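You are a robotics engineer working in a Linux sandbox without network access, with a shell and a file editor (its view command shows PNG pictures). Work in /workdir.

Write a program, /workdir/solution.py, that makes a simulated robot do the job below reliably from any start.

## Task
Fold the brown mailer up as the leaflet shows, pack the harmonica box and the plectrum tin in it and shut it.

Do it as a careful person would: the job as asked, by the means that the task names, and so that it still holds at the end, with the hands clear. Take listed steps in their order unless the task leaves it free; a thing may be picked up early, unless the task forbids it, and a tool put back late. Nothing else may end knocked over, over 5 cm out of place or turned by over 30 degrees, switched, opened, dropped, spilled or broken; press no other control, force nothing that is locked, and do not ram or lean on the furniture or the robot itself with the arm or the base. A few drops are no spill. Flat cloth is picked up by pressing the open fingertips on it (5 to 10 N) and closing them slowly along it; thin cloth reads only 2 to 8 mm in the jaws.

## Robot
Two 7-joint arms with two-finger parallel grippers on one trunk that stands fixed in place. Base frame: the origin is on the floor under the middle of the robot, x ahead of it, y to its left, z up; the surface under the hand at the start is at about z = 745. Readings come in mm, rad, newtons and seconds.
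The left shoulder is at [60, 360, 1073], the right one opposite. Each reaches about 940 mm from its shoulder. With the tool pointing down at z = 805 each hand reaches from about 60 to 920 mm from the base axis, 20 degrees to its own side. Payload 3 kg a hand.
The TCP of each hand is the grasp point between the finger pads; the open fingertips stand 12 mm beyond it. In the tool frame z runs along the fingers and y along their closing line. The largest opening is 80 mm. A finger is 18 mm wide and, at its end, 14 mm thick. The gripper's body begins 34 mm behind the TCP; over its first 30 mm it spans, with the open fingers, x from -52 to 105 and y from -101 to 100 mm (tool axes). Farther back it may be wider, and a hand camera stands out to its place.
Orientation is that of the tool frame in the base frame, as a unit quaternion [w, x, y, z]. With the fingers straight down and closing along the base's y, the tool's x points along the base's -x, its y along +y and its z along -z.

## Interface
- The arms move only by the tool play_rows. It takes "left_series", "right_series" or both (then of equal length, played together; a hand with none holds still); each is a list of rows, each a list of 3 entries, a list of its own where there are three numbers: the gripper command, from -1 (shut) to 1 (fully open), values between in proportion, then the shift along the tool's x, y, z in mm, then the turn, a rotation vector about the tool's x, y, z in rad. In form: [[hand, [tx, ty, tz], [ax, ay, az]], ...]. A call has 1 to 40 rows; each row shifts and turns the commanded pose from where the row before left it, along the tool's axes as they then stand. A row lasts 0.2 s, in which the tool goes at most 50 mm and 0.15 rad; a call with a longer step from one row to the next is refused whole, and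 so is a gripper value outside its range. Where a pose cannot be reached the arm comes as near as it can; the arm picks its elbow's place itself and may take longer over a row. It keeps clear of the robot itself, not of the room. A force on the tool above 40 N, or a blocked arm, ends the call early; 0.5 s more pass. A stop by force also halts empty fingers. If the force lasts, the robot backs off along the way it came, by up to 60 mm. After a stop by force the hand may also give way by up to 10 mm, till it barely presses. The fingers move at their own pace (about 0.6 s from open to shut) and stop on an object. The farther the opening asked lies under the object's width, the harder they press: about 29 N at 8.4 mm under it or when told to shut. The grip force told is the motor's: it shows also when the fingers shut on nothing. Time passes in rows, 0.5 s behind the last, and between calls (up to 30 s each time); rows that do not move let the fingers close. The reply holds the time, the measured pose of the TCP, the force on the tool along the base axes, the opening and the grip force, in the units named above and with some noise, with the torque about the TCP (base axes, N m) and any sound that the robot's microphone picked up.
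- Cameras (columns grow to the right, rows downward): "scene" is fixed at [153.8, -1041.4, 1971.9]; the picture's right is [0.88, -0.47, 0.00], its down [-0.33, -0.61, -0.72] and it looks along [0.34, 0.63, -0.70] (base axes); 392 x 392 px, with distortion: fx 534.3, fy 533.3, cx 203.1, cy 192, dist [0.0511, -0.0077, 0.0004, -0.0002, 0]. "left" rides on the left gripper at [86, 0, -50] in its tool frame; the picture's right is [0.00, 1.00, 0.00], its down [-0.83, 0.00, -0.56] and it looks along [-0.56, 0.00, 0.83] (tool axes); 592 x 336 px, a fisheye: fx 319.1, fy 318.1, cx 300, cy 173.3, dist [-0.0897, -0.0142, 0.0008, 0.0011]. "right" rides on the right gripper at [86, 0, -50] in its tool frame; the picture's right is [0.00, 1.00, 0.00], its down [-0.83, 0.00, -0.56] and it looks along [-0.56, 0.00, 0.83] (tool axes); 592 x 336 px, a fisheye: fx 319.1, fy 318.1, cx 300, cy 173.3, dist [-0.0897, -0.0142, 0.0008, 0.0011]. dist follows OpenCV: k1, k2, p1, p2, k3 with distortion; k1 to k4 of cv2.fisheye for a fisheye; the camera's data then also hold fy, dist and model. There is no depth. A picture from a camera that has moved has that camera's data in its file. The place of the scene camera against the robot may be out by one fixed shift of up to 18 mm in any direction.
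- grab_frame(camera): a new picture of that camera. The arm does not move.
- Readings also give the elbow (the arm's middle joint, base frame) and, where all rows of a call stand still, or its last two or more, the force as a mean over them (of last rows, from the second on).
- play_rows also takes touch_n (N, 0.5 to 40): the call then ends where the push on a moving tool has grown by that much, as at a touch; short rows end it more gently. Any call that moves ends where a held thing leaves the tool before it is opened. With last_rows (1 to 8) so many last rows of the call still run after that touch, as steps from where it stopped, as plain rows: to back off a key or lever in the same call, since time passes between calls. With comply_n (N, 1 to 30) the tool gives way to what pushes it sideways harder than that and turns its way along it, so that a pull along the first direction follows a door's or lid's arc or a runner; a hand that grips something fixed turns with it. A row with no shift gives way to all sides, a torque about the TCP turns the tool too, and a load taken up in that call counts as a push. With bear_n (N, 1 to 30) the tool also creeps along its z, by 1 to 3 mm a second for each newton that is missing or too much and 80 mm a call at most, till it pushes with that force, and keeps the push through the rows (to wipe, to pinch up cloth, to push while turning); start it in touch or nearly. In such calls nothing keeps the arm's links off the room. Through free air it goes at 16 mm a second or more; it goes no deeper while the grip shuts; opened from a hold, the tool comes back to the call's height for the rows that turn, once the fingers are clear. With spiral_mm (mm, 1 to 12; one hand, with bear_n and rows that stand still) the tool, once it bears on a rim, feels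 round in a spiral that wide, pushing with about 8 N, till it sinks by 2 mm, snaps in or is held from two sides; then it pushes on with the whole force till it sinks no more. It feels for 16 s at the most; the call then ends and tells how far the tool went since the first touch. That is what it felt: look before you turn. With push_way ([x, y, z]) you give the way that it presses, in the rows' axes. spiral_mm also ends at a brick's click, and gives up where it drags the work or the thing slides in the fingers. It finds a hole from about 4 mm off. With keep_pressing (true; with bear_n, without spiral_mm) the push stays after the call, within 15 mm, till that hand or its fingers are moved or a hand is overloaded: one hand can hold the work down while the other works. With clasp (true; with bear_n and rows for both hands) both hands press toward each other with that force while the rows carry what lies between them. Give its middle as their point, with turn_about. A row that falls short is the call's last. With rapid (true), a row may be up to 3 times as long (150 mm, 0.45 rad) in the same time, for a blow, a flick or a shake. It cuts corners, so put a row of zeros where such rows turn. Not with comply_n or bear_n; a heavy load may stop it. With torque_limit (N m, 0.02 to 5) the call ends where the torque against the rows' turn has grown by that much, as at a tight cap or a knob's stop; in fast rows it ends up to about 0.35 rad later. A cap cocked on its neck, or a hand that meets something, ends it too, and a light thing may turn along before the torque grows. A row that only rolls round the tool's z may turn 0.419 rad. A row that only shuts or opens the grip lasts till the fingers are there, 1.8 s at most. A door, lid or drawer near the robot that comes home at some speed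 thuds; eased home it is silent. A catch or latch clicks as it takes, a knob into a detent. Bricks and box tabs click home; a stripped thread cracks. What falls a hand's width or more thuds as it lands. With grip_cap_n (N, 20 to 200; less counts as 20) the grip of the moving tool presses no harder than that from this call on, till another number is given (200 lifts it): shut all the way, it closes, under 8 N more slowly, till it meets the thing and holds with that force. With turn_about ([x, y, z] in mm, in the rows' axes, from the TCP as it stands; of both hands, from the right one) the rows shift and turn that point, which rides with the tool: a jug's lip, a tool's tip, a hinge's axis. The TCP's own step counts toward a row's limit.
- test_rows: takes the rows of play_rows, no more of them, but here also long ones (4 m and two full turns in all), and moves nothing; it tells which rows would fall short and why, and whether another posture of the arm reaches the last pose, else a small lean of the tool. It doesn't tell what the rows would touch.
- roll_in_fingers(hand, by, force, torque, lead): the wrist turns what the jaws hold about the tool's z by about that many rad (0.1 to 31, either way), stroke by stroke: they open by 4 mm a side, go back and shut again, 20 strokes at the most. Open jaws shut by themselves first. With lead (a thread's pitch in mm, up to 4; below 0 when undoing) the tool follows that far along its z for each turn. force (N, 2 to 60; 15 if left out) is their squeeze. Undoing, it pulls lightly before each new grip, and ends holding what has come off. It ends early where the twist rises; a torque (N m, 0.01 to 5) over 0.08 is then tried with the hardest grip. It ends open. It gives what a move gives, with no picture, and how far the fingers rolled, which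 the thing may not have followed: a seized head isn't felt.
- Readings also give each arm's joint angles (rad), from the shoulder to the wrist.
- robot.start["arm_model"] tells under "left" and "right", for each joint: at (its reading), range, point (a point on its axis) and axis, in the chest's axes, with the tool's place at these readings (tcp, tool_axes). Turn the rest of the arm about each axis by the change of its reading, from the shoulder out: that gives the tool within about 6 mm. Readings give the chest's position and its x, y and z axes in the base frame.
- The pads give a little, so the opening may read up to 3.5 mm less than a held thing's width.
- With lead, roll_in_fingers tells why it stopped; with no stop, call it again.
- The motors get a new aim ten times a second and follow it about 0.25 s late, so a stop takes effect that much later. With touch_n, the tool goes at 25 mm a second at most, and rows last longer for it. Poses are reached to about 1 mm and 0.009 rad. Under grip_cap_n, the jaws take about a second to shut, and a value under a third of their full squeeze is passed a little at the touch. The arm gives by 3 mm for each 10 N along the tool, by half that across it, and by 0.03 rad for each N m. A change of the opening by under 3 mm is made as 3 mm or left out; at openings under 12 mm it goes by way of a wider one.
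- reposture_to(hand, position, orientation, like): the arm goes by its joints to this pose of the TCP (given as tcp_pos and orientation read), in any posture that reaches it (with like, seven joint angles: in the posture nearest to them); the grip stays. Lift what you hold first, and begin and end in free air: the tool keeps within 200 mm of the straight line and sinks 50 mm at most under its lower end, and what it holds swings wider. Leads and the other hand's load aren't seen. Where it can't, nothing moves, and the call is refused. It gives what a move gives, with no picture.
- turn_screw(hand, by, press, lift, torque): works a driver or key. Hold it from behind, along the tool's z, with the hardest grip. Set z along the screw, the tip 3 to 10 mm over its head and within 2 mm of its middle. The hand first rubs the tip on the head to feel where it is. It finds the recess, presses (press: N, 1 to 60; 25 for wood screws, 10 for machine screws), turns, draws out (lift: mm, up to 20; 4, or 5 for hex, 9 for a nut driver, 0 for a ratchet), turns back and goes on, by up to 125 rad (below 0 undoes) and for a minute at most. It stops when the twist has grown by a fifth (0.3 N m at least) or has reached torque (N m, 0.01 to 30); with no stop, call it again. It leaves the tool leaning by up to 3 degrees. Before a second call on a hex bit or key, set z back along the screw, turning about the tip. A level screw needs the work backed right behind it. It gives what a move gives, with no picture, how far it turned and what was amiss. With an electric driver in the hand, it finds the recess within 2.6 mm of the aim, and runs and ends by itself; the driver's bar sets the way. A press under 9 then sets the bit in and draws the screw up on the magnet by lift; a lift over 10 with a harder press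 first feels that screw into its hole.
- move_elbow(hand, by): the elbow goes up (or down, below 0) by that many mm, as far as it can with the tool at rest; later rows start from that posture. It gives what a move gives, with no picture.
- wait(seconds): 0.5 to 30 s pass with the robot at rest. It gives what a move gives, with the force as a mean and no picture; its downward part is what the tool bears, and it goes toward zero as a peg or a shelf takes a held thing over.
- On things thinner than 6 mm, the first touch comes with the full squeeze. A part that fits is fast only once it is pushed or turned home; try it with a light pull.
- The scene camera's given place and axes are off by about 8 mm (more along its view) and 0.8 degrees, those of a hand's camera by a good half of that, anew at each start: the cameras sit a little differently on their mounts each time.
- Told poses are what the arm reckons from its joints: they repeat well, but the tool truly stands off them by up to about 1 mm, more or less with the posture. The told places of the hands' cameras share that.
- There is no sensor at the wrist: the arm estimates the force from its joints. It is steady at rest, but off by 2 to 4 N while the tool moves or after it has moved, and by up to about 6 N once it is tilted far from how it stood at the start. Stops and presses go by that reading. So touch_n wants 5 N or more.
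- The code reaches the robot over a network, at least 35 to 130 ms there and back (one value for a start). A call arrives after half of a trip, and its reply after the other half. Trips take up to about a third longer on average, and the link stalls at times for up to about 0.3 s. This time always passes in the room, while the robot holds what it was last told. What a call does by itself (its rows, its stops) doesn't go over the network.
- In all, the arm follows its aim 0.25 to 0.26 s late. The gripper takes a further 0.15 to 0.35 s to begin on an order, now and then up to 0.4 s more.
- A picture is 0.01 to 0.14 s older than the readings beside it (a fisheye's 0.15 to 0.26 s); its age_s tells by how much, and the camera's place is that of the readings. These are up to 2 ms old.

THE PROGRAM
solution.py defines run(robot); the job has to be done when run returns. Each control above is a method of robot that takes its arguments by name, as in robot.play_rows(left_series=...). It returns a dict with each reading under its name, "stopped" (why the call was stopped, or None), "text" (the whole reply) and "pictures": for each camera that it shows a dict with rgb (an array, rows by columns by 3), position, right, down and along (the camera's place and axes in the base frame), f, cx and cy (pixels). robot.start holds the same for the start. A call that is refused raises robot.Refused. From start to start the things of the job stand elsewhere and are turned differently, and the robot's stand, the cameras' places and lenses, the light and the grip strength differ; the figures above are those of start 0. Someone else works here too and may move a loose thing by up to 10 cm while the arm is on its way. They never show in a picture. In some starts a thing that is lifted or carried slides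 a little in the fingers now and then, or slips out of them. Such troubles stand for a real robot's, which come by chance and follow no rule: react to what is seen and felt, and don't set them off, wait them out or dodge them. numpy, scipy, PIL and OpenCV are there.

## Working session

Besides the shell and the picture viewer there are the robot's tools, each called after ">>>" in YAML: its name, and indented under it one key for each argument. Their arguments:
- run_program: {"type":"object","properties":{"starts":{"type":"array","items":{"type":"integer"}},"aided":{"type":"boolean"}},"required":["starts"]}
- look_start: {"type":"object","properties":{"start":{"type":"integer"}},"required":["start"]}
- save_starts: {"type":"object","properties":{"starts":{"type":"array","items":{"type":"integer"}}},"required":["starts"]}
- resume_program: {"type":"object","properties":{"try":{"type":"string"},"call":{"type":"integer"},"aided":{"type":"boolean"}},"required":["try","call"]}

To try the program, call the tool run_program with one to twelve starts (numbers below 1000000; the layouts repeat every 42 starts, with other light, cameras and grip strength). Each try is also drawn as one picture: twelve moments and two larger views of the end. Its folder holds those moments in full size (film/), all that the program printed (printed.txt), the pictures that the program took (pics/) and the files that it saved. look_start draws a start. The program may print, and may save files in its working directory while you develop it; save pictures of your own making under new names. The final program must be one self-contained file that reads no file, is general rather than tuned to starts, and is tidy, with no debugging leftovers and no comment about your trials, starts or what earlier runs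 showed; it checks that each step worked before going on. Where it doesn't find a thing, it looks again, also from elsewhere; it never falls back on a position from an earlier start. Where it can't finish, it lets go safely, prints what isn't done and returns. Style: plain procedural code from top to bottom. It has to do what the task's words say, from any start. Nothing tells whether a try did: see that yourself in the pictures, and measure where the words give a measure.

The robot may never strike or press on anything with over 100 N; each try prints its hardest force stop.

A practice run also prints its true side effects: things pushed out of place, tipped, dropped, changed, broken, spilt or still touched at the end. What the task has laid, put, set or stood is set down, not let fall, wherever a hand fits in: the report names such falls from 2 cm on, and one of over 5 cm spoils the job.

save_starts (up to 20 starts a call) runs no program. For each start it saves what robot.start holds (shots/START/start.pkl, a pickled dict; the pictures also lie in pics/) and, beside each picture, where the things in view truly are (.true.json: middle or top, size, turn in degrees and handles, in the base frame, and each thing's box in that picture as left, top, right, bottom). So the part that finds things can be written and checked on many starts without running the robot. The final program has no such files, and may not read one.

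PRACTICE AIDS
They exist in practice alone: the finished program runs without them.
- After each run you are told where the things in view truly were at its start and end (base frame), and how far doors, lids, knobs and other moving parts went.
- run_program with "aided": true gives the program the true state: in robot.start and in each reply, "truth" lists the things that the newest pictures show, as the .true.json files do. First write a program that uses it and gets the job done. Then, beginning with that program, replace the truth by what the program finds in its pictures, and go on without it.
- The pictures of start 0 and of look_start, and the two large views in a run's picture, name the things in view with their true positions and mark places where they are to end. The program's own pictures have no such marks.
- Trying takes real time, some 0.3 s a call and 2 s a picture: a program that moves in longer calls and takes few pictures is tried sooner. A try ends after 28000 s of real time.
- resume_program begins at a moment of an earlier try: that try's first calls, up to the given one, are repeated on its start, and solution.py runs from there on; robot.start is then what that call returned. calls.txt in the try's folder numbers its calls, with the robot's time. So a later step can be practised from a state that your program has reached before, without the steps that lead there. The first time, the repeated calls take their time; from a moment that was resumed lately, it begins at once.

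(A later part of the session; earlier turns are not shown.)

>>> run_program:
  starts: [455,456,457,458,460,431,434,448,442,423,439,440]
  aided: true

```text
start 455: the program ran to its end; ended at 576 s after 256 calls; force stops 0; side effects: none; picture: runs/066_start455/film.png
truly, at the start (base frame, mm): brown mailer middle [579.0, 69.0, 746.0], turned -110.0 degrees; harmonica box middle [710.0, 283.0, 756.0], turned 118.0 degrees; brown mailer inside top [583.0, 67.0, 748.0], turned -110.0 degrees; plectrum tin middle [716.0, -222.0, 754.0], turned -76.0 degrees; brown mailer left front ear middle [536.0, 202.0, 746.0], turned to -0.0 degrees (shut 90.0, open 0.0); brown mailer front wall middle [497.0, 99.0, 746.0], turned to 0.0 degrees (shut 90.0, open 0.0); brown mailer left outer wall middle [621.0, 182.0, 746.0], turned to -0.0 degrees (shut 90.0, open 0.0); brown mailer left wall top middle [633.0, 214.0, 746.0], turned to 0.0 degrees (shut 90.0, open 0.0); brown mailer left inner wall middle [644.0, 247.0, 746.0], turned to 0.0 degrees (shut 90.0, open 0.0); brown mailer right front ear middle [460.0, -5.0, 746.0], turned to -0.0 degrees (shut 90.0, open 0.0); brown mailer left back ear middle [699.0, 142.0, 746.0], turned to 0.0 degrees (shut 90.0, open 0.0); brown mailer right inner wall middle [515.0, -109.0, 746.0], turned to 0.0 degrees (shut 90.0, open 0.0); brown mailer right back ear middle [623.0, -64.0, 746.0], turned to 0.0 degrees (shut 90.0, open 0.0); brown mailer right wall top middle [526.0, -77.0, 746.0], turned to 0.0 degrees (shut 90.0, open 0.0); brown mailer back wall middle [662.0, 39.0, 746.0], turned to -0.0 degrees (shut 90.0, open 0.0); brown mailer right outer wall middle [538.0, -44.0, 746.0], turned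 to -0.0 degrees (shut 90.0, open 0.0)
truly, at the end (base frame, mm): brown mailer middle [526.0, 43.0, 803.0], turned -91.0 degrees; harmonica box middle [644.0, 355.0, 756.0], turned 90.0 degrees; brown mailer inside top [527.0, 43.0, 799.0], turned -91.0 degrees; plectrum tin middle [648.0, -235.0, 754.0], turned 90.0 degrees; brown mailer left outer wall middle [560.0, 131.0, 803.0], turned to 89.6 degrees (shut 90.0, open 0.0); brown mailer left wall top middle [591.0, 127.0, 803.0], turned to 89.7 degrees (shut 90.0, open 0.0); brown mailer front wall middle [557.0, 42.0, 859.0], turned to 89.9 degrees (shut 90.0, open 0.0); brown mailer back wall middle [557.0, 42.0, 746.0], turned to 90.1 degrees (shut 90.0, open 0.0); brown mailer left lid wing middle [646.0, 116.0, 770.0], turned to 93.4 degrees (shut 90.0, open 0.0); brown mailer right inner wall middle [556.0, -39.0, 803.0], turned to 91.5 degrees (shut 90.0, open 0.0); brown mailer right outer wall middle [555.0, -46.0, 803.0], turned to 89.6 degrees (shut 90.0, open 0.0); brown mailer lid middle [644.0, 40.0, 747.0], turned to 0.2 degrees (shut 90.0, open 0.0); brown mailer right wall top middle [587.0, -44.0, 803.0], turned to 87.8 degrees (shut 90.0, open 0.0); brown mailer right lid wing middle [642.0, -36.0, 770.0], turned to 93.1 degrees (shut 90.0, open 0.0); brown mailer tuck flap middle [721.0, 38.0, 764.0], turned to 36.5 degrees (shut 90.0, open 0.0); reel nut middle [490.0, -355.0, 752.0], turned -90.0 degrees
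truly, parts that move: brown mailer left front ear turns from 90 (shut) to 0 (open) degrees: -0 at the start, -0 to 155.7 on the way, 89.5 at the end; brown mailer front wall turns from 90 (shut) to 0 (open) degrees: 0 at the start, -7.1 to 123.6 on the way, 89.9 at the end; brown mailer left outer wall turns from 90 (shut) to 0 (open) degrees: -0 at the start, -2.8 to 90.5 on the way, 89.6 at the end; brown mailer left wall top turns from 90 (shut) to 0 (open) degrees: 0 at the start, -0.8 to 98.9 on the way, 89.7 at the end; brown mailer left inner wall turns from 90 (shut) to 0 (open) degrees: 0 at the start, -0.5 to 102.3 on the way, 89.7 at the end; brown mailer right front ear turns from 90 (shut) to 0 (open) degrees: -0 at the start, -0 to 157.9 on the way, 89.5 at the end; brown mailer left back ear turns from 90 (shut) to 0 (open) degrees: 0 at the start, -0.8 to 172 on the way, 89.5 at the end; brown mailer right inner wall turns from 90 (shut) to 0 (open) degrees: 0 at the start, -0.9 to 111.3 on the way, 91.5 at the end

start 456: the program ran to its end; ended at 651 s after 286 calls; force stops 0; side effects: none; picture: runs/066_start456/film.png
truly, at the start (base frame, mm): brown mailer middle [592.0, -18.0, 746.0], turned -88.0 degrees; harmonica box middle [811.0, 325.0, 756.0], turned 17.0 degrees; brown mailer inside top [596.0, -18.0, 748.0], turned -88.0 degrees; plectrum tin middle [762.0, -229.0, 754.0], turned 130.0 degrees; brown mailer right inner wall middle [600.0, -207.0, 746.0], turned to 0.0 degrees (shut 90.0, open 0.0); brown mailer right wall top middle [598.0, -173.0, 746.0], turned to 0.0 degrees (shut 90.0, open 0.0); brown mailer right outer wall middle [597.0, -138.0, 746.0], turned to -0.0 degrees (shut 90.0,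 open 0.0); brown mailer right back ear middle [683.0, -124.0, 746.0], turned to 0.0 degrees (shut 90.0, open 0.0); reel nut middle [540.0, -355.0, 752.0], turned -90.0 degrees; reel table middle [615.0, -370.0, 752.0], turned -90.0 degrees; brown mailer right front ear middle [510.0, -131.0, 746.0], turned to -0.0 degrees (shut 90.0, open 0.0); brown mailer left inner wall middle [584.0, 171.0, 746.0], turned to 0.0 degrees (shut 90.0, open 0.0); brown mailer right lid wing middle [771.0, -111.0, 746.0], turned to 0.0 degrees (shut 90.0, open 0.0); brown mailer left wall top middle [586.0, 137.0, 746.0], turned to 0.0 degrees (shut 90.0, open 0.0); playback head middle [490.0, -435.0, 765.0], turned -90.0 degrees; guide roller middle [625.0, -450.0, 754.0], turned -90.0 degrees
truly, at the end (base frame, mm): brown mailer left wall top middle [521.0, 136.0, 810.0], turned to 88.5 degrees (shut 90.0, open 0.0); brown mailer right wall top middle [523.0, -34.0, 810.0], turned to 88.2 degrees (shut 90.0, open 0.0); brown mailer left lid wing middle [521.0, 127.0, 786.0], turned to 93.2 degrees (shut 90.0, open 0.0); brown mailer left outer wall middle [521.0, 140.0, 778.0], turned to 89.6 degrees (shut 90.0, open 0.0); brown mailer right lid wing middle [523.0, -24.0, 786.0], turned to 93.2 degrees (shut 90.0, open 0.0); brown mailer right outer wall middle [524.0, -37.0, 778.0], turned to 89.6 degrees (shut 90.0, open 0.0); brown mailer left inner wall middle [521.0, 133.0, 779.0], turned to 90.8 degrees (shut 90.0, open 0.0); brown mailer right inner wall middle [523.0, -30.0, 779.0], turned to 91.2 degrees (shut 90.0, open 0.0); brown mailer lid middle [522.0, 51.0, 809.0], turned to 89.6 degrees (shut 90.0, open 0.0); brown mailer tuck flap middle [468.0, 50.0, 780.0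], turned to 90.1 degrees (shut 90.0, open 0.0); brown mailer front wall middle [465.0, 50.0, 778.0], turned to 89.2 degrees (shut 90.0, open 0.0); brown mailer back wall middle [578.0, 52.0, 778.0], turned to 91.1 degrees (shut 90.0, open 0.0); reel nut middle [540.0, -355.0, 752.0], turned -90.0 degrees; reel table middle [615.0, -370.0, 752.0], turned -90.0 degrees; playback head middle [490.0, -435.0, 765.0], turned -90.0 degrees; roller cap middle [560.0, -450.0, 751.0], turned -90.0 degrees
truly, parts that move: brown mailer right inner wall turns from 90 (shut) to 0 (open) degrees: 0 at the start, -0.8 to 107.6 on the way, 91.2 at the end; brown mailer right wall top turns from 90 (shut) to 0 (open) degrees: 0 at the start, -1 to 96.3 on the way, 88.2 at the end; brown mailer right outer wall turns from 90 (shut) to 0 (open) degrees: -0 at the start, -2.6 to 90.5 on the way, 89.6 at the end; brown mailer right back ear turns from 90 (shut) to 0 (open) degrees: 0 at the start, -0.7 to 170.4 on the way, 89.5 at the end; brown mailer right front ear turns from 90 (shut) to 0 (open) degrees: -0 at the start, -0 to 153.6 on the way, 89.5 at the end; brown mailer left inner wall turns from 90 (shut) to 0 (open) degrees: 0 at the start, -0.7 to 109.6 on the way, 90.8 at the end; brown mailer right lid wing turns from 90 (shut) to 0 (open) degrees: 0 at the start, 0 to 172 on the way, 93.2 at the end; brown mailer left wall top turns from 90 (shut) to 0 (open) degrees: 0 at the start, -0.9 to 99.4 on the way, 88.5 at the end

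start 457: the program ran to its end; ended at 688 s after 304 calls; force stops 0; side effects: none; picture: runs/066_start457/film.png
truly, at the start (base frame, mm): brown mailer middle [551.0, -89.0, 746.0], turned -74.0 degrees; harmonica box middle [807.0, 258.0, 756.0], turned -166.0 degrees; brown mailer inside top [554.0, -87.0, 748.0], turned -74.0 degrees; plectrum tin middle [789.0, -241.0, 754.0], turned -99.0 degrees; brown mailer right inner wall middle [603.0, -270.0, 746.0], turned to 0.0 degrees (shut 90.0, open 0.0); brown mailer right wall top middle [593.0, -237.0, 746.0], turned to 0.0 degrees (shut 90.0, open 0.0); brown mailer right outer wall middle [584.0, -204.0, 746.0], turned to -0.0 degrees (shut 90.0, open 0.0); brown mailer right back ear middle [664.0, -170.0, 746.0], turned to 0.0 degrees (shut 90.0, open 0.0); brown mailer right front ear middle [498.0, -218.0, 746.0], turned to -0.0 degrees (shut 90.0, open 0.0); reel table middle [565.0, -420.0, 752.0], turned -90.0 degrees; brown mailer left inner wall middle [499.0, 93.0, 746.0], turned to 0.0 degrees (shut 90.0, open 0.0); brown mailer left back ear middle [604.0, 41.0, 746.0], turned to 0.0 degrees (shut 90.0, open 0.0); brown mailer left wall top middle [508.0, 60.0, 746.0], turned to 0.0 degrees (shut 90.0, open 0.0); reel nut middle [490.0, -405.0, 752.0], turned -90.0 degrees; brown mailer left lid wing middle [691.0, 56.0, 746.0], turned to 0.0 degrees (shut 90.0, open 0.0); brown mailer left outer wall middle [518.0, 27.0, 746.0], turned to -0.0 degrees (shut 90.0, open 0.0)
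truly, at the end (base frame, mm): brown mailer middle [485.0, 4.0, 746.0], turned -88.0 degrees; brown mailer left wall top middle [482.0, 89.0, 810.0], turned to 89.1 degrees (shut 90.0, open 0.0); brown mailer right wall top middle [488.0, -81.0, 810.0], turned to 88.3 degrees (shut 90.0, open 0.0); brown mailer left lid wing middle [483.0, 79.0, 786.0], turned to 94.0 degrees (shut 90.0, open 0.0); brown mailer left outer wall middle [481.0, 93.0, 778.0], turned to 89.6 degrees (shut 90.0, open 0.0); brown mailer right lid wing middle [489.0, -71.0, 786.0], turned to 94.1 degrees (shut 90.0, open 0.0); brown mailer right outer wall middle [489.0, -84.0, 778.0], turned to 89.6 degrees (shut 90.0, open 0.0); brown mailer left inner wall middle [482.0, 85.0, 779.0], turned to 90.2 degrees (shut 90.0, open 0.0); brown mailer right inner wall middle [488.0, -77.0, 779.0], turned to 91.1 degrees (shut 90.0, open 0.0); brown mailer lid middle [486.0, 4.0, 809.0], turned to 89.8 degrees (shut 90.0, open 0.0); brown mailer tuck flap middle [431.0, 2.0, 780.0], turned to 89.8 degrees (shut 90.0, open 0.0); brown mailer front wall middle [428.0, 2.0, 778.0], turned to 89.3 degrees (shut 90.0, open 0.0); brown mailer back wall middle [541.0, 6.0, 778.0], turned to 90.8 degrees (shut 90.0, open 0.0); reel nut middle [490.0, -405.0, 752.0], turned -90.0 degrees; reel table middle [565.0, -420.0, 752.0], turned -90.0 degrees; playback head middle [440.0, -485.0, 765.0], turned -90.0 degrees
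truly, parts that move: brown mailer right inner wall turns from 90 (shut) to 0 (open) degrees: 0 at the start, -1.3 to 109.1 on the way, 91.1 at the end; brown mailer right wall top turns from 90 (shut) to 0 (open) degrees: 0 at the start, -1.5 to 95.5 on the way, 88.3 at the end; brown mailer right outer wall turns from 90 (shut) to 0 (open) degrees: -0 at the start, -2.7 to 90.5 on the way, 89.6 at the end; brown mailer right back ear turns from 90 (shut) to 0 (open) degrees: 0 at the start, -0.7 to 171.3 on the way, 89.5 at the end; brown mailer right front ear turns from 90 (shut) to 0 (open) degrees: -0 at the start, -0 to 152 on the way, 89.5 at the end; brown mailer left inner wall turns from 90 (shut) to 0 (open) degrees: 0 at the start, -1 to 104.4 on the way, 90.2 at the end; brown mailer left back ear turns from 90 (shut) to 0 (open) degrees: 0 at the start, -0.7 to 170 on the way, 89.5 at the end; brown mailer left wall top turns from 90 (shut) to 0 (open) degrees: 0 at the start, -1.2 to 99.5 on the way, 89.1 at the end

start 458: the program ran to its end; ended at 460 s after 203 calls; force stops 0; side effects: none; picture: runs/066_start458/film.png
truly, at the start (base frame, mm): brown mailer middle [469.0, 18.0, 746.0], turned -86.0 degrees; harmonica box middle [735.0, 334.0, 756.0], turned -90.0 degrees; brown mailer inside top [473.0, 18.0, 748.0], turned -86.0 degrees; plectrum tin middle [713.0, -220.0, 754.0], turned 74.0 degrees; brown mailer left inner wall middle [458.0, 207.0, 746.0], turned to 0.0 degrees (shut 90.0, open 0.0); brown mailer left wall top middle [460.0, 172.0, 746.0], turned to 0.0 degrees (shut 90.0, open 0.0); brown mailer left back ear middle [549.0, 133.0, 746.0], turned to 0.0 degrees (shut 90.0, open 0.0);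 brown mailer left outer wall middle [462.0, 138.0, 746.0], turned to -0.0 degrees (shut 90.0, open 0.0); brown mailer right inner wall middle [481.0, -171.0, 746.0], turned to 0.0 degrees (shut 90.0, open 0.0); brown mailer right back ear middle [563.0, -87.0, 746.0], turned to 0.0 degrees (shut 90.0, open 0.0); brown mailer right wall top middle [479.0, -137.0, 746.0], turned to 0.0 degrees (shut 90.0, open 0.0); brown mailer left lid wing middle [638.0, 129.0, 746.0], turned to 0.0 degrees (shut 90.0, open 0.0); brown mailer right outer wall middle [477.0, -102.0, 746.0], turned to -0.0 degrees (shut 90.0, open 0.0); brown mailer right lid wing middle [650.0, -71.0, 746.0], turned to 0.0 degrees (shut 90.0, open 0.0); reel table middle [515.0, -370.0, 752.0], turned -90.0 degrees; brown mailer left front ear middle [376.0, 122.0, 746.0], turned to -0.0 degrees (shut 90.0, open 0.0)
truly, at the end (base frame, mm): brown mailer middle [462.0, -32.0, 746.0], turned -87.0 degrees; harmonica box middle [641.0, 337.0, 756.0], turned -89.0 degrees; brown mailer inside top [466.0, -32.0, 748.0], turned -87.0 degrees; plectrum tin middle [648.0, -236.0, 754.0], turned 90.0 degrees; brown mailer left front ear middle [426.0, 51.0, 777.0], turned to 89.5 degrees (shut 90.0, open 0.0); brown mailer left outer wall middle [458.0, 56.0, 778.0], turned to 89.6 degrees (shut 90.0, open 0.0); brown mailer left inner wall middle [458.0, 49.0, 779.0], turned to 90.6 degrees (shut 90.0, open 0.0); brown mailer left wall top middle [458.0, 53.0, 810.0], turned to 88.7 degrees (shut 90.0, open 0.0); brown mailer left lid wing middle [490.0, 45.0, 865.0], turned to 94.8 degrees (shut 90.0, open 0.0); brown mailer front wall middle [406.0, -35.0, 778.0], turned to 90.1 degrees (shut 90.0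, open 0.0); brown mailer tuck flap middle [515.0, -29.0, 947.0], turned to 1.0 degrees (shut 90.0, open 0.0); brown mailer back wall middle [518.0, -29.0, 778.0], turned to 91.0 degrees (shut 90.0, open 0.0); brown mailer right lid wing middle [522.0, -129.0, 865.0], turned to 0.0 degrees (shut 90.0, open 0.0); brown mailer lid middle [517.0, -29.0, 864.0], turned to -0.4 degrees (shut 90.0, open 0.0); brown mailer right inner wall middle [466.0, -113.0, 779.0], turned to 91.6 degrees (shut 90.0, open 0.0); brown mailer right wall top middle [466.0, -117.0, 810.0], turned to 87.7 degrees (shut 90.0, open 0.0)
truly, parts that move: brown mailer left inner wall turns from 90 (shut) to 0 (open) degrees: 0 at the start, -0.9 to 109.1 on the way, 90.6 at the end; brown mailer left wall top turns from 90 (shut) to 0 (open) degrees: 0 at the start, -1.1 to 99.1 on the way, 88.7 at the end; brown mailer left back ear turns from 90 (shut) to 0 (open) degrees: 0 at the start, -0.8 to 170.6 on the way, 89.5 at the end; brown mailer left outer wall turns from 90 (shut) to 0 (open) degrees: -0 at the start, -3.4 to 90.5 on the way, 89.6 at the end; brown mailer right inner wall turns from 90 (shut) to 0 (open) degrees: 0 at the start, -0.8 to 111.4 on the way, 91.6 at the end; brown mailer right back ear turns from 90 (shut) to 0 (open) degrees: 0 at the start, -0.8 to 168.1 on the way, 89.5 at the end; brown mailer right wall top turns from 90 (shut) to 0 (open) degrees: 0 at the start, -1 to 90.9 on the way, 87.7 at the end; brown mailer left lid wing turns from 90 (shut) to 0 (open) degrees: 0 at the start, -0.2 to 172 on the way, 94.8 at the end

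start 460: the program ran to its end; ended at 643 s after 283 calls; force stops 0; side effects: none; picture: runs/066_start460/film.png
truly, at the start (base frame, mm): brown mailer middle [547.0, -68.0, 746.0], turned -89.0 degrees; harmonica box middle [763.0, 147.0, 756.0], turned -25.0 degrees; brown mailer inside top [551.0, -67.0, 748.0], turned -89.0 degrees; plectrum tin middle [708.0, -343.0, 754.0], turned 82.0 degrees; brown mailer right inner wall middle [551.0, -257.0, 746.0], turned to 0.0 degrees (shut 90.0, open 0.0); brown mailer right wall top middle [550.0, -222.0, 746.0], turned to 0.0 degrees (shut 90.0, open 0.0); brown mailer left inner wall middle [542.0, 122.0, 746.0], turned to 0.0 degrees (shut 90.0, open 0.0); brown mailer right outer wall middle [550.0, -188.0, 746.0], turned to -0.0 degrees (shut 90.0, open 0.0); brown mailer left wall top middle [543.0, 87.0, 746.0], turned to 0.0 degrees (shut 90.0, open 0.0); brown mailer right front ear middle [463.0, -180.0, 746.0], turned to -0.0 degrees (shut 90.0, open 0.0); brown mailer left back ear middle [631.0, 44.0, 746.0], turned to 0.0 degrees (shut 90.0, open 0.0); brown mailer left outer wall middle [544.0, 52.0, 746.0], turned to -0.0 degrees (shut 90.0, open 0.0); brown mailer right back ear middle [636.0, -175.0, 746.0], turned to 0.0 degrees (shut 90.0, open 0.0); brown mailer left lid wing middle [719.0, 37.0, 746.0], turned to 0.0 degrees (shut 90.0, open 0.0); reel nut middle [540.0, -505.0, 752.0], turned -90.0 degrees; reel table middle [615.0, -520.0, 752.0], turned -90.0 degrees
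truly, at the end (base frame, mm): brown mailer right wall top middle [519.0, -114.0, 810.0], turned to 88.3 degrees (shut 90.0, open 0.0); brown mailer left wall top middle [519.0, 57.0, 810.0], turned to 88.0 degrees (shut 90.0, open 0.0); brown mailer right lid wing middle [520.0, -104.0, 786.0], turned to 94.4 degrees (shut 90.0, open 0.0); brown mailer left lid wing middle [519.0, 47.0, 786.0], turned to 94.4 degrees (shut 90.0, open 0.0); brown mailer right outer wall middle [519.0, -117.0, 778.0], turned to 89.6 degrees (shut 90.0, open 0.0); brown mailer left outer wall middle [519.0, 60.0, 778.0], turned to 89.6 degrees (shut 90.0, open 0.0); brown mailer right inner wall middle [519.0, -110.0, 779.0], turned to 91.0 degrees (shut 90.0, open 0.0); brown mailer left inner wall middle [519.0, 53.0, 779.0], turned to 91.3 degrees (shut 90.0, open 0.0); brown mailer lid middle [520.0, -29.0, 809.0], turned to 89.8 degrees (shut 90.0, open 0.0); brown mailer tuck flap middle [465.0, -29.0, 780.0], turned to 89.8 degrees (shut 90.0, open 0.0); brown mailer front wall middle [462.0, -29.0, 778.0], turned to 89.2 degrees (shut 90.0, open 0.0); brown mailer back wall middle [575.0, -28.0, 778.0], turned to 90.9 degrees (shut 90.0, open 0.0); reel nut middle [540.0, -505.0, 752.0], turned -90.0 degrees; reel table middle [615.0, -520.0, 752.0], turned -90.0 degrees; playback head middle [490.0, -585.0, 765.0], turned -90.0 degrees
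truly, parts that move: brown mailer right inner wall turns from 90 (shut) to 0 (open) degrees: 0 at the start, -0.9 to 110.3 on the way, 91 at the end; brown mailer right wall top turns from 90 (shut) to 0 (open) degrees: 0 at the start, -1.1 to 97.1 on the way, 88.3 at the end; brown mailer left inner wall turns from 90 (shut) to 0 (open) degrees: 0 at the start, -0.4 to 109.1 on the way, 91.3 at the end; brown mailer right outer wall turns from 90 (shut) to 0 (open) degrees: -0 at the start, -2.7 to 90.5 on the way, 89.6 at the end; brown mailer left wall top turns from 90 (shut) to 0 (open) degrees: 0 at the start, -0.6 to 99.3 on the way, 88 at the end; brown mailer right front ear turns from 90 (shut) to 0 (open) degrees: -0 at the start, -0 to 154.1 on the way, 89.5 at the end; brown mailer left back ear turns from 90 (shut) to 0 (open) degrees: 0 at the start, -0.7 to 172 on the way, 89.5 at the end; brown mailer left outer wall turns from 90 (shut) to 0 (open) degrees: -0 at the start, -2.6 to 90.5 on the way, 89.6 at the end

start 431: the program ran to its end; ended at 760 s after 330 calls; force stops 0; side effects: none; picture: runs/066_start431/film.png
truly, at the start (base frame, mm): brown mailer middle [596.0, 87.0, 746.0], turned 131.0 degrees; harmonica box middle [713.0, 281.0, 756.0], turned -70.0 degrees; brown mailer inside top [593.0, 85.0, 748.0], turned 131.0 degrees; plectrum tin middle [701.0, -198.0, 754.0], turned 138.0 degrees; screw middle [390.0, -595.0, 759.0], turned -90.0 degrees; screw middle [390.0, -555.0, 759.0], turned -90.0 degrees; record head middle [390.0, -515.0, 765.0], turned -90.0 degrees; head cover middle [455.0, -710.0, 762.0], turned -90.0 degrees; head holder middle [390.0, -515.0, 752.0], turned -90.0 degrees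; erase head middle [390.0, -475.0, 765.0], turned -90.0 degrees; cross screwdriver middle [388.0, -760.0, 760.0], turned -90.0 degrees; brown mailer right inner wall middle [472.0, 230.0, 746.0], turned to 0.0 degrees (shut 90.0, open 0.0); brown mailer right front ear middle [589.0, 227.0, 746.0], turned to -0.0 degrees (shut 90.0, open 0.0); brown mailer right wall top middle [494.0, 204.0, 746.0], turned to 0.0 degrees (shut 90.0, open 0.0); playback head middle [390.0, -435.0, 765.0], turned -90.0 degrees; brown mailer right outer wall middle [517.0, 178.0, 746.0], turned to -0.0 degrees (shut 90.0, open 0.0)
truly, at the end (base frame, mm): brown mailer left wall top middle [476.0, 141.0, 810.0], turned to 89.4 degrees (shut 90.0, open 0.0); brown mailer right wall top middle [483.0, -30.0, 810.0], turned to 87.8 degrees (shut 90.0, open 0.0); brown mailer left lid wing middle [477.0, 131.0, 786.0], turned to 93.2 degrees (shut 90.0, open 0.0); brown mailer right lid wing middle [483.0, -20.0, 786.0], turned to 94.0 degrees (shut 90.0, open 0.0); brown mailer left outer wall middle [476.0, 144.0, 778.0], turned to 89.6 degrees (shut 90.0, open 0.0); brown mailer right outer wall middle [483.0, -33.0, 778.0], turned to 89.6 degrees (shut 90.0, open 0.0); brown mailer left inner wall middle [477.0, 137.0, 779.0], turned to 89.9 degrees (shut 90.0, open 0.0); brown mailer right inner wall middle [483.0, -26.0, 779.0], turned to 91.6 degrees (shut 90.0, open 0.0); brown mailer lid middle [480.0, 55.0, 809.0], turned to 89.5 degrees (shut 90.0, open 0.0); brown mailer tuck flap middle [426.0, 53.0, 780.0], turned to 90.1 degrees (shut 90.0, open 0.0); brown mailer front wall middle [423.0, 53.0, 778.0], turned to 89.2 degrees (shut 90.0, open 0.0); brown mailer back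 wall middle [536.0, 58.0, 778.0], turned to 91.1 degrees (shut 90.0, open 0.0); reel nut middle [440.0, -355.0, 752.0], turned -90.0 degrees; reel table middle [515.0, -370.0, 752.0], turned -90.0 degrees; guide roller middle [525.0, -450.0, 754.0], turned -90.0 degrees; empty reel middle [640.0, -402.0, 750.0], turned -90.0 degrees
truly, parts that move: brown mailer right inner wall turns from 90 (shut) to 0 (open) degrees: 0 at the start, -0.7 to 114.3 on the way, 91.6 at the end; brown mailer right front ear turns from 90 (shut) to 0 (open) degrees: -0 at the start, -0 to 153.7 on the way, 89.5 at the end; brown mailer right wall top turns from 90 (shut) to 0 (open) degrees: 0 at the start, -0.8 to 94.9 on the way, 87.8 at the end; brown mailer right outer wall turns from 90 (shut) to 0 (open) degrees: -0 at the start, -2.8 to 90.5 on the way, 89.6 at the end; brown mailer right back ear turns from 90 (shut) to 0 (open) degrees: 0 at the start, -0.8 to 169.7 on the way, 89.5 at the end; brown mailer tuck flap turns from 90 (shut) to 0 (open) degrees: -0 at the start, -2.7 to 109.8 on the way, 90.1 at the end; brown mailer left lid wing turns from 90 (shut) to 0 (open) degrees: 0 at the start, -1 to 172 on the way, 93.2 at the end; brown mailer right lid wing turns from 90 (shut) to 0 (open) degrees: 0 at the start, 0 to 172 on the way, 94 at the end

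start 434: the program ran to its end; ended at 751 s after 326 calls; force stops 1, the hardest at 40 N; side effects: none; picture: runs/066_start434/film.png
truly, at the start (base frame, mm): brown mailer middle [531.0, 37.0, 746.0], turned 16.0 degrees; harmonica box middle [697.0, 264.0, 756.0], turned -143.0 degrees; brown mailer inside top [529.0, 41.0, 748.0], turned 16.0 degrees; plectrum tin middle [675.0, -249.0, 754.0], turned 20.0 degrees; brown mailer right lid wing middle [577.0, 233.0, 746.0], turned to 0.0 degrees (shut 90.0, open 0.0); brown mailer right back ear middle [612.0, 151.0, 746.0], turned to 0.0 degrees (shut 90.0, open 0.0); brown mailer lid middle [481.0, 204.0, 746.0], turned to -0.0 degrees (shut 90.0, open 0.0); brown mailer back wall middle [506.0, 122.0, 746.0], turned to -0.0 degrees (shut 90.0, open 0.0); brown mailer tuck flap middle [458.0, 284.0, 746.0], turned to -0.0 degrees (shut 90.0, open 0.0); brown mailer right outer wall middle [646.0, 71.0, 746.0], turned to -0.0 degrees (shut 90.0, open 0.0); brown mailer right wall top middle [679.0, 81.0, 746.0], turned to 0.0 degrees (shut 90.0, open 0.0); brown mailer right inner wall middle [712.0, 90.0, 746.0], turned to 0.0 degrees (shut 90.0, open 0.0); reel table middle [515.0, -420.0, 752.0], turned -90.0 degrees; brown mailer left lid wing middle [385.0, 176.0, 746.0], turned to 0.0 degrees (shut 90.0, open 0.0); empty reel middle [640.0, -452.0, 750.0], turned -90.0 degrees; brown mailer left back ear middle [401.0, 89.0, 746.0], turned to 0.0 degrees (shut 90.0, open 0.0)
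truly, at the end (base frame, mm): brown mailer left wall top middle [475.0, 89.0, 810.0], turned to 88.4 degrees (shut 90.0, open 0.0); brown mailer right wall top middle [483.0, -81.0, 810.0], turned to 87.8 degrees (shut 90.0, open 0.0); brown mailer left lid wing middle [476.0, 77.0, 786.0], turned to 98.5 degrees (shut 90.0, open 0.0); brown mailer left outer wall middle [474.0, 92.0, 778.0], turned to 89.6 degrees (shut 90.0, open 0.0); brown mailer right lid wing middle [483.0, -71.0, 785.0], turned to 95.3 degrees (shut 90.0, open 0.0); brown mailer right outer wall middle [483.0, -85.0, 778.0], turned to 89.6 degrees (shut 90.0, open 0.0); brown mailer left inner wall middle [475.0, 85.0, 779.0], turned to 90.9 degrees (shut 90.0, open 0.0); brown mailer right inner wall middle [483.0, -78.0, 779.0], turned to 91.5 degrees (shut 90.0, open 0.0); brown mailer lid middle [479.0, 4.0, 808.0], turned to 90.1 degrees (shut 90.0, open 0.0); brown mailer tuck flap middle [425.0, 1.0, 779.0], turned to 89.6 degrees (shut 90.0, open 0.0); brown mailer front wall middle [422.0, 1.0, 778.0], turned to 89.3 degrees (shut 90.0, open 0.0); brown mailer back wall middle [535.0, 6.0, 778.0], turned to 91.0 degrees (shut 90.0, open 0.0); reel nut middle [440.0, -405.0, 752.0], turned -90.0 degrees; reel table middle [515.0, -420.0, 752.0], turned -90.0 degrees; roller cap middle [460.0, -500.0, 751.0], turned -90.0 degrees; guide roller middle [525.0, -500.0, 754.0], turned -90.0 degrees
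truly, parts that move: brown mailer right lid wing turns from 90 (shut) to 0 (open) degrees: 0 at the start, 0 to 172 on the way, 95.3 at the end; brown mailer right back ear turns from 90 (shut) to 0 (open) degrees: 0 at the start, -1 to 171.9 on the way, 89.5 at the end; brown mailer lid turns from 90 (shut) to 0 (open) degrees: -0 at the start, -104.7 to 90.1 on the way, 90.1 at the end; brown mailer back wall turns from 90 (shut) to 0 (open) degrees: -0 at the start, -3.6 to 135.1 on the way, 91 at the end; brown mailer tuck flap turns from 90 (shut) to 0 (open) degrees: -0 at the start, -2.2 to 109.8 on the way, 89.6 at the end; brown mailer right outer wall turns from 90 (shut) to 0 (open) degrees: -0 at the start, -2.2 to 90.5 on the way, 89.6 at the end; brown mailer right wall top turns from 90 (shut) to 0 (open) degrees: 0 at the start, -0.4 to 92.3 on the way, 87.8 at the end; brown mailer right inner wall turns from 90 (shut) to 0 (open) degrees: 0 at the start, -0.2 to 112.4 on the way, 91.5 at the end

start 448: the program ran to its end; ended at 779 s after 342 calls; force stops 1, the hardest at 40 N; side effects: none; picture: runs/066_start448/film.png
truly, at the start (base frame, mm): brown mailer middle [600.0, -9.0, 746.0], turned 50.0 degrees; harmonica box middle [674.0, 245.0, 756.0], turned -134.0 degrees; brown mailer inside top [597.0, -6.0, 748.0], turned 50.0 degrees; plectrum tin middle [784.0, -327.0, 754.0], turned 77.0 degrees; brown mailer right lid wing middle [531.0, 180.0, 746.0], turned to 0.0 degrees (shut 90.0, open 0.0); brown mailer lid middle [466.0, 103.0, 746.0], turned to -0.0 degrees (shut 90.0, open 0.0); brown mailer tuck flap middle [403.0, 157.0, 746.0], turned to -0.0 degrees (shut 90.0, open 0.0); brown mailer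 back wall middle [532.0, 48.0, 746.0], turned to -0.0 degrees (shut 90.0, open 0.0); brown mailer right back ear middle [604.0, 131.0, 746.0], turned to 0.0 degrees (shut 90.0, open 0.0); brown mailer left front ear middle [595.0, -149.0, 746.0], turned to -0.0 degrees (shut 90.0, open 0.0); brown mailer left inner wall middle [478.0, -154.0, 746.0], turned to 0.0 degrees (shut 90.0, open 0.0); brown mailer left wall top middle [500.0, -128.0, 746.0], turned to 0.0 degrees (shut 90.0, open 0.0); brown mailer left outer wall middle [522.0, -101.0, 746.0], turned to -0.0 degrees (shut 90.0, open 0.0); brown mailer left lid wing middle [401.0, 27.0, 746.0], turned to 0.0 degrees (shut 90.0, open 0.0); brown mailer left back ear middle [463.0, -37.0, 746.0], turned to 0.0 degrees (shut 90.0, open 0.0); brown mailer right outer wall middle [677.0, 83.0, 746.0], turned to -0.0 degrees (shut 90.0, open 0.0)
truly, at the end (base frame, mm): brown mailer left wall top middle [484.0, 87.0, 810.0], turned to 88.4 degrees (shut 90.0, open 0.0); brown mailer right wall top middle [487.0, -84.0, 810.0], turned to 87.4 degrees (shut 90.0, open 0.0); brown mailer left lid wing middle [485.0, 77.0, 786.0], turned to 93.3 degrees (shut 90.0, open 0.0); brown mailer right lid wing middle [487.0, -74.0, 786.0], turned to 94.4 degrees (shut 90.0, open 0.0); brown mailer left outer wall middle [484.0, 90.0, 778.0], turned to 89.6 degrees (shut 90.0, open 0.0); brown mailer right outer wall middle [487.0, -87.0, 778.0], turned to 89.6 degrees (shut 90.0, open 0.0); brown mailer left inner wall middle [484.0, 83.0, 779.0], turned to 90.9 degrees (shut 90.0, open 0.0); brown mailer right inner wall middle [486.0, -80.0, 779.0], turned to 91.9 degrees (shut 90.0, open 0.0); brown mailer lid middle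 [486.0, 2.0, 809.0], turned to 89.5 degrees (shut 90.0, open 0.0); brown mailer tuck flap middle [431.0, 1.0, 780.0], turned to 90.1 degrees (shut 90.0, open 0.0); brown mailer front wall middle [428.0, 1.0, 778.0], turned to 89.3 degrees (shut 90.0, open 0.0); brown mailer back wall middle [541.0, 2.0, 778.0], turned to 91.0 degrees (shut 90.0, open 0.0); reel nut middle [490.0, -455.0, 752.0], turned -90.0 degrees; reel table middle [565.0, -470.0, 752.0], turned -90.0 degrees; playback head middle [440.0, -535.0, 765.0], turned -90.0 degrees; roller cap middle [510.0, -550.0, 751.0], turned -90.0 degrees
truly, parts that move: brown mailer right lid wing turns from 90 (shut) to 0 (open) degrees: 0 at the start, 0 to 172 on the way, 94.4 at the end; brown mailer lid turns from 90 (shut) to 0 (open) degrees: -0 at the start, -105.3 to 89.5 on the way, 89.5 at the end; brown mailer tuck flap turns from 90 (shut) to 0 (open) degrees: -0 at the start, -2.7 to 112.2 on the way, 90.1 at the end; brown mailer back wall turns from 90 (shut) to 0 (open) degrees: -0 at the start, -4.5 to 134.8 on the way, 91 at the end; brown mailer right back ear turns from 90 (shut) to 0 (open) degrees: 0 at the start, -0.7 to 171.3 on the way, 89.5 at the end; brown mailer left front ear turns from 90 (shut) to 0 (open) degrees: -0 at the start, -0 to 152.7 on the way, 89.5 at the end; brown mailer left inner wall turns from 90 (shut) to 0 (open) degrees: 0 at the start, -0.7 to 110.5 on the way, 90.9 at the end; brown mailer left wall top turns from 90 (shut) to 0 (open) degrees: 0 at the start, -0.9 to 99.2 on the way, 88.4 at the end

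start 442: the program ran to its end; ended at 657 s after 285 calls; force stops 0; side effects: none; picture: runs/066_start442/film.png
truly, at the start (base frame, mm): brown mailer middle [632.0, -165.0, 746.0], turned -104.0 degrees; harmonica box middle [794.0, 163.0, 756.0], turned 38.0 degrees; brown mailer inside top [636.0, -166.0, 748.0], turned -104.0 degrees; plectrum tin middle [845.0, -377.0, 754.0], turned -116.0 degrees; record head middle [540.0, -665.0, 765.0], turned -90.0 degrees; erase head middle [540.0, -625.0, 765.0], turned -90.0 degrees; head holder middle [540.0, -665.0, 752.0], turned -90.0 degrees; playback head middle [540.0, -585.0, 765.0], turned -90.0 degrees; cross screwdriver middle [538.0, -910.0, 760.0], turned -90.0 degrees; roller cap middle [610.0, -600.0, 751.0], turned -90.0 degrees; head cover middle [605.0, -860.0, 762.0], turned -90.0 degrees; reel nut middle [590.0, -505.0, 752.0], turned -90.0 degrees
truly, at the end (base frame, mm): brown mailer right wall top middle [578.0, -114.0, 810.0], turned to 88.1 degrees (shut 90.0, open 0.0); brown mailer left wall top middle [576.0, 56.0, 810.0], turned to 88.7 degrees (shut 90.0, open 0.0); brown mailer right lid wing middle [578.0, -105.0, 786.0], turned to 93.7 degrees (shut 90.0, open 0.0); brown mailer left lid wing middle [576.0, 47.0, 786.0], turned to 92.8 degrees (shut 90.0, open 0.0); brown mailer right outer wall middle [578.0, -118.0, 778.0], turned to 89.6 degrees (shut 90.0, open 0.0); brown mailer left outer wall middle [576.0, 59.0, 778.0], turned to 89.6 degrees (shut 90.0, open 0.0); brown mailer right inner wall middle [578.0, -110.0, 779.0], turned to 91.3 degrees (shut 90.0, open 0.0); brown mailer left inner wall middle [576.0, 52.0, 779.0], turned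 to 90.6 degrees (shut 90.0, open 0.0); brown mailer lid middle [577.0, -29.0, 809.0], turned to 89.0 degrees (shut 90.0, open 0.0); brown mailer tuck flap middle [523.0, -30.0, 781.0], turned to 90.6 degrees (shut 90.0, open 0.0); brown mailer front wall middle [520.0, -30.0, 778.0], turned to 89.1 degrees (shut 90.0, open 0.0); brown mailer back wall middle [633.0, -28.0, 778.0], turned to 91.1 degrees (shut 90.0, open 0.0); reel nut middle [590.0, -505.0, 752.0], turned -90.0 degrees; reel table middle [665.0, -520.0, 752.0], turned -90.0 degrees; playback head middle [540.0, -585.0, 765.0], turned -90.0 degrees
truly, parts that move: brown mailer front wall turns from 90 (shut) to 0 (open) degrees: 0 at the start, -8 to 123.1 on the way, 89.1 at the end; brown mailer right front ear turns from 90 (shut) to 0 (open) degrees: -0 at the start, -0 to 153.9 on the way, 89.5 at the end; brown mailer left front ear turns from 90 (shut) to 0 (open) degrees: -0 at the start, -0 to 152.5 on the way, 89.5 at the end; brown mailer right outer wall turns from 90 (shut) to 0 (open) degrees: -0 at the start, -2.3 to 90.5 on the way, 89.6 at the end; brown mailer right wall top turns from 90 (shut) to 0 (open) degrees: 0 at the start, -0.6 to 94.1 on the way, 88.1 at the end; brown mailer right inner wall turns from 90 (shut) to 0 (open) degrees: 0 at the start, -0.4 to 105.3 on the way, 91.3 at the end; brown mailer right back ear turns from 90 (shut) to 0 (open) degrees: 0 at the start, -0.6 to 170.3 on the way, 89.5 at the end; brown mailer back wall turns from 90 (shut) to 0 (open) degrees: -0 at the start, -4 to 134.8 on the way, 91.1 at the end

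start 423: the program ran to its end; ended at 712 s after 309 calls; force stops 1, the hardest at 40 N; side effects: none; picture: runs/066_start423/film.png
truly, at the start (base frame, mm): brown mailer middle [449.0, 72.0, 746.0], turned -65.0 degrees; harmonica box middle [575.0, 368.0, 756.0], turned -69.0 degrees; brown mailer inside top [453.0, 74.0, 748.0], turned -65.0 degrees; plectrum tin middle [693.0, -99.0, 754.0], turned -31.0 degrees; brown mailer left lid wing middle [564.0, 238.0, 746.0], turned to 0.0 degrees (shut 90.0, open 0.0); brown mailer left back ear middle [481.0, 209.0, 746.0], turned to 0.0 degrees (shut 90.0, open 0.0); brown mailer left inner wall middle [368.0, 243.0, 746.0], turned to 0.0 degrees (shut 90.0, open 0.0); brown mailer left wall top middle [383.0, 212.0, 746.0], turned to 0.0 degrees (shut 90.0, open 0.0); brown mailer left outer wall middle [398.0, 181.0, 746.0], turned to -0.0 degrees (shut 90.0, open 0.0); brown mailer lid middle [607.0, 147.0, 746.0], turned to -0.0 degrees (shut 90.0, open 0.0); brown mailer right inner wall middle [530.0, -99.0, 746.0], turned to 0.0 degrees (shut 90.0, open 0.0); brown mailer back wall middle [529.0, 110.0, 746.0], turned to -0.0 degrees (shut 90.0, open 0.0); brown mailer tuck flap middle [682.0, 182.0, 746.0], turned to -0.0 degrees (shut 90.0, open 0.0); brown mailer right wall top middle [515.0, -68.0, 746.0], turned to 0.0 degrees (shut 90.0, open 0.0); brown mailer right outer wall middle [500.0, -36.0, 746.0], turned to -0.0 degrees (shut 90.0, open 0.0); brown mailer left front ear middle [324.0, 135.0, 746.0], turned to -0.0 degrees (shut 90.0, open 0.0)
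truly, at the end (base frame, mm): brown mailer right wall top middle [462.0, 16.0, 810.0], turned to 88.1 degrees (shut 90.0, open 0.0); brown mailer left wall top middle [460.0, 187.0, 810.0], turned to 88.5 degrees (shut 90.0, open 0.0); brown mailer right lid wing middle [463.0, 26.0, 786.0], turned to 93.6 degrees (shut 90.0, open 0.0); brown mailer left lid wing middle [461.0, 177.0, 786.0], turned to 94.1 degrees (shut 90.0, open 0.0); brown mailer right outer wall middle [462.0, 13.0, 778.0], turned to 89.6 degrees (shut 90.0, open 0.0); brown mailer left outer wall middle [460.0, 190.0, 778.0], turned to 89.6 degrees (shut 90.0, open 0.0); brown mailer right inner wall middle [462.0, 20.0, 779.0], turned to 91.3 degrees (shut 90.0, open 0.0); brown mailer left inner wall middle [460.0, 183.0, 779.0], turned to 90.9 degrees (shut 90.0, open 0.0); brown mailer lid middle [462.0, 101.0, 809.0], turned to 89.8 degrees (shut 90.0, open 0.0); brown mailer tuck flap middle [407.0, 101.0, 780.0], turned to 89.7 degrees (shut 90.0, open 0.0); brown mailer front wall middle [404.0, 101.0, 778.0], turned to 89.2 degrees (shut 90.0, open 0.0); brown mailer back wall middle [517.0, 102.0, 778.0], turned to 90.8 degrees (shut 90.0, open 0.0); reel nut middle [390.0, -305.0, 752.0], turned -90.0 degrees; reel table middle [465.0, -320.0, 752.0], turned -90.0 degrees; playback head middle [340.0, -385.0, 765.0], turned -90.0 degrees; empty reel middle [590.0, -352.0, 750.0], turned -90.0 degrees
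truly, parts that move: brown mailer left lid wing turns from 90 (shut) to 0 (open) degrees: 0 at the start, -0.5 to 172 on the way, 94.1 at the end; brown mailer left back ear turns from 90 (shut) to 0 (open) degrees: 0 at the start, -0.7 to 170.6 on the way, 89.5 at the end; brown mailer left inner wall turns from 90 (shut) to 0 (open) degrees: 0 at the start, -0.4 to 108 on the way, 90.9 at the end; brown mailer left wall top turns from 90 (shut) to 0 (open) degrees: 0 at the start, -0.6 to 99.1 on the way, 88.5 at the end; brown mailer left outer wall turns from 90 (shut) to 0 (open) degrees: -0 at the start, -2.5 to 90.5 on the way, 89.6 at the end; brown mailer lid turns from 90 (shut) to 0 (open) degrees: -0 at the start, -105.4 to 89.8 on the way, 89.8 at the end; brown mailer right inner wall turns from 90 (shut) to 0 (open) degrees: 0 at the start, -0.5 to 110.2 on the way, 91.3 at the end; brown mailer back wall turns from 90 (shut) to 0 (open) degrees: -0 at the start, -3.5 to 134.9 on the way, 90.8 at the end

start 439: the program ran to its end; ended at 697 s after 307 calls; force stops 0; side effects: none; picture: runs/066_start439/film.png
truly, at the start (base frame, mm): brown mailer middle [562.0, 29.0, 746.0], turned -130.0 degrees; harmonica box middle [719.0, 230.0, 756.0], turned -55.0 degrees; brown mailer inside top [565.0, 26.0, 748.0], turned -130.0 degrees; plectrum tin middle [716.0, -249.0, 754.0], turned 143.0 degrees; brown mailer left front ear middle [567.0, 169.0, 746.0], turned to -0.0 degrees (shut 90.0, open 0.0); brown mailer left inner wall middle [684.0, 174.0, 746.0], turned to 0.0 degrees (shut 90.0, open 0.0); brown mailer left wall top middle [662.0, 147.0, 746.0], turned to 0.0 degrees (shut 90.0, open 0.0); brown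 mailer left outer wall middle [640.0, 121.0, 746.0], turned to -0.0 degrees (shut 90.0, open 0.0); reel table middle [615.0, -420.0, 752.0], turned -90.0 degrees; brown mailer right lid wing middle [632.0, -160.0, 746.0], turned to 0.0 degrees (shut 90.0, open 0.0); reel nut middle [540.0, -405.0, 752.0], turned -90.0 degrees; brown mailer left back ear middle [699.0, 57.0, 746.0], turned to 0.0 degrees (shut 90.0, open 0.0); brown mailer front wall middle [495.0, 85.0, 746.0], turned to 0.0 degrees (shut 90.0, open 0.0); empty reel middle [740.0, -452.0, 750.0], turned -90.0 degrees; brown mailer right back ear middle [558.0, -111.0, 746.0], turned to 0.0 degrees (shut 90.0, open 0.0); guide roller middle [625.0, -500.0, 754.0], turned -90.0 degrees
truly, at the end (base frame, mm): brown mailer left wall top middle [526.0, 89.0, 810.0], turned to 89.4 degrees (shut 90.0, open 0.0); brown mailer right wall top middle [522.0, -81.0, 810.0], turned to 87.6 degrees (shut 90.0, open 0.0); brown mailer left lid wing middle [526.0, 80.0, 785.0], turned to 93.4 degrees (shut 90.0, open 0.0); brown mailer left outer wall middle [526.0, 93.0, 778.0], turned to 89.6 degrees (shut 90.0, open 0.0); brown mailer right lid wing middle [523.0, -71.0, 785.0], turned to 93.4 degrees (shut 90.0, open 0.0); brown mailer right outer wall middle [522.0, -84.0, 778.0], turned to 89.6 degrees (shut 90.0, open 0.0); brown mailer left inner wall middle [526.0, 86.0, 779.0], turned to 90.0 degrees (shut 90.0, open 0.0); brown mailer right inner wall middle [522.0, -77.0, 779.0], turned to 91.8 degrees (shut 90.0, open 0.0); brown mailer lid middle [524.0, 4.0, 808.0], turned to 90.4 degrees (shut 90.0, open 0.0); brown mailer tuck flap middle [470.0, 5.0, 779.0], turned to 89.2 degrees (shut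 90.0, open 0.0); brown mailer front wall middle [467.0, 5.0, 778.0], turned to 89.4 degrees (shut 90.0, open 0.0); brown mailer back wall middle [580.0, 3.0, 778.0], turned to 90.9 degrees (shut 90.0, open 0.0); reel nut middle [540.0, -405.0, 752.0], turned -90.0 degrees; reel table middle [615.0, -420.0, 752.0], turned -90.0 degrees; playback head middle [490.0, -485.0, 765.0], turned -90.0 degrees; roller cap middle [560.0, -500.0, 751.0], turned -90.0 degrees
truly, parts that move: brown mailer left front ear turns from 90 (shut) to 0 (open) degrees: -0 at the start, -0 to 155.2 on the way, 89.5 at the end; brown mailer left inner wall turns from 90 (shut) to 0 (open) degrees: 0 at the start, -0.7 to 104.8 on the way, 90 at the end; brown mailer left wall top turns from 90 (shut) to 0 (open) degrees: 0 at the start, -1 to 99.1 on the way, 89.4 at the end; brown mailer left outer wall turns from 90 (shut) to 0 (open) degrees: -0 at the start, -2.8 to 90.5 on the way, 89.6 at the end; brown mailer right lid wing turns from 90 (shut) to 0 (open) degrees: 0 at the start, 0 to 172 on the way, 93.4 at the end; brown mailer left back ear turns from 90 (shut) to 0 (open) degrees: 0 at the start, -0.8 to 172 on the way, 89.5 at the end; brown mailer front wall turns from 90 (shut) to 0 (open) degrees: 0 at the start, -7.4 to 123.1 on the way, 89.4 at the end; brown mailer right back ear turns from 90 (shut) to 0 (open) degrees: 0 at the start, -0.8 to 171.3 on the way, 89.5 at the end

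start 440: the program ran to its end; ended at 683 s after 300 calls; force stops 0; side effects: none; picture: runs/066_start440/film.png
truly, at the start (base frame, mm): brown mailer middle [491.0, 61.0, 746.0], turned -66.0 degrees; harmonica box middle [748.0, 316.0, 756.0], turned 156.0 degrees; brown mailer inside top [495.0, 62.0, 748.0], turned -66.0 degrees; plectrum tin middle [742.0, -235.0, 754.0], turned -145.0 degrees; brown mailer right inner wall middle [568.0, -112.0, 746.0], turned to 0.0 degrees (shut 90.0, open 0.0); brown mailer right wall top middle [554.0, -81.0, 746.0], turned to 0.0 degrees (shut 90.0, open 0.0); brown mailer right outer wall middle [540.0, -49.0, 746.0], turned to -0.0 degrees (shut 90.0, open 0.0); brown mailer right back ear middle [615.0, -5.0, 746.0], turned to 0.0 degrees (shut 90.0, open 0.0); brown mailer left lid wing middle [610.0, 223.0, 746.0], turned to 0.0 degrees (shut 90.0, open 0.0); brown mailer right front ear middle [456.0, -75.0, 746.0], turned to -0.0 degrees (shut 90.0, open 0.0); brown mailer left back ear middle [525.0, 196.0, 746.0], turned to 0.0 degrees (shut 90.0, open 0.0); reel table middle [565.0, -370.0, 752.0], turned -90.0 degrees; brown mailer right lid wing middle [691.0, 40.0, 746.0], turned to 0.0 degrees (shut 90.0, open 0.0); reel nut middle [490.0, -355.0, 752.0], turned -90.0 degrees; empty reel middle [690.0, -402.0, 750.0], turned -90.0 degrees; brown mailer lid middle [650.0, 131.0, 746.0], turned to -0.0 degrees (shut 90.0, open 0.0)
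truly, at the end (base frame, mm): brown mailer left wall top middle [490.0, 139.0, 810.0], turned to 89.3 degrees (shut 90.0, open 0.0); brown mailer right wall top middle [484.0, -32.0, 810.0], turned to 87.5 degrees (shut 90.0, open 0.0); brown mailer left lid wing middle [490.0, 129.0, 785.0], turned to 92.5 degrees (shut 90.0, open 0.0); brown mailer left outer wall middle [490.0, 142.0, 778.0], turned to 89.6 degrees (shut 90.0, open 0.0); brown mailer right lid wing middle [484.0, -22.0, 785.0], turned to 93.6 degrees (shut 90.0, open 0.0); brown mailer right outer wall middle [483.0, -35.0, 778.0], turned to 89.6 degrees (shut 90.0, open 0.0); brown mailer left inner wall middle [490.0, 135.0, 779.0], turned to 90.0 degrees (shut 90.0, open 0.0); brown mailer right inner wall middle [484.0, -28.0, 779.0], turned to 91.9 degrees (shut 90.0, open 0.0); brown mailer lid middle [487.0, 53.0, 809.0], turned to 89.8 degrees (shut 90.0, open 0.0); brown mailer tuck flap middle [433.0, 55.0, 780.0], turned to 89.8 degrees (shut 90.0, open 0.0); brown mailer front wall middle [430.0, 56.0, 778.0], turned to 89.3 degrees (shut 90.0, open 0.0); brown mailer back wall middle [543.0, 51.0, 778.0], turned to 91.0 degrees (shut 90.0, open 0.0); reel nut middle [490.0, -355.0, 752.0], turned -90.0 degrees; reel table middle [565.0, -370.0, 752.0], turned -90.0 degrees; playback head middle [440.0, -435.0, 765.0], turned -90.0 degrees; roller cap middle [510.0, -450.0, 751.0], turned -90.0 degrees
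truly, parts that move: brown mailer right inner wall turns from 90 (shut) to 0 (open) degrees: 0 at the start, -1.4 to 113.7 on the way, 91.9 at the end; brown mailer right wall top turns from 90 (shut) to 0 (open) degrees: 0 at the start, -1.5 to 90.4 on the way, 87.5 at the end; brown mailer right outer wall turns from 90 (shut) to 0 (open) degrees: -0 at the start, -2.7 to 90.5 on the way, 89.6 at the end; brown mailer right back ear turns from 90 (shut) to 0 (open) degrees: 0 at the start, -0.7 to 172 on the way, 89.5 at the end; brown mailer left lid wing turns from 90 (shut) to 0 (open) degrees: 0 at the start, 0 to 172 on the way, 92.5 at the end; brown mailer right front ear turns from 90 (shut) to 0 (open) degrees: -0 at the start, -0 to 151.6 on the way, 89.5 at the end; brown mailer left back ear turns from 90 (shut) to 0 (open) degrees: 0 at the start, -0.7 to 171.7 on the way, 89.5 at the end; brown mailer right lid wing turns from 90 (shut) to 0 (open) degrees: 0 at the start, 0 to 172 on the way, 93.6 at the end
```

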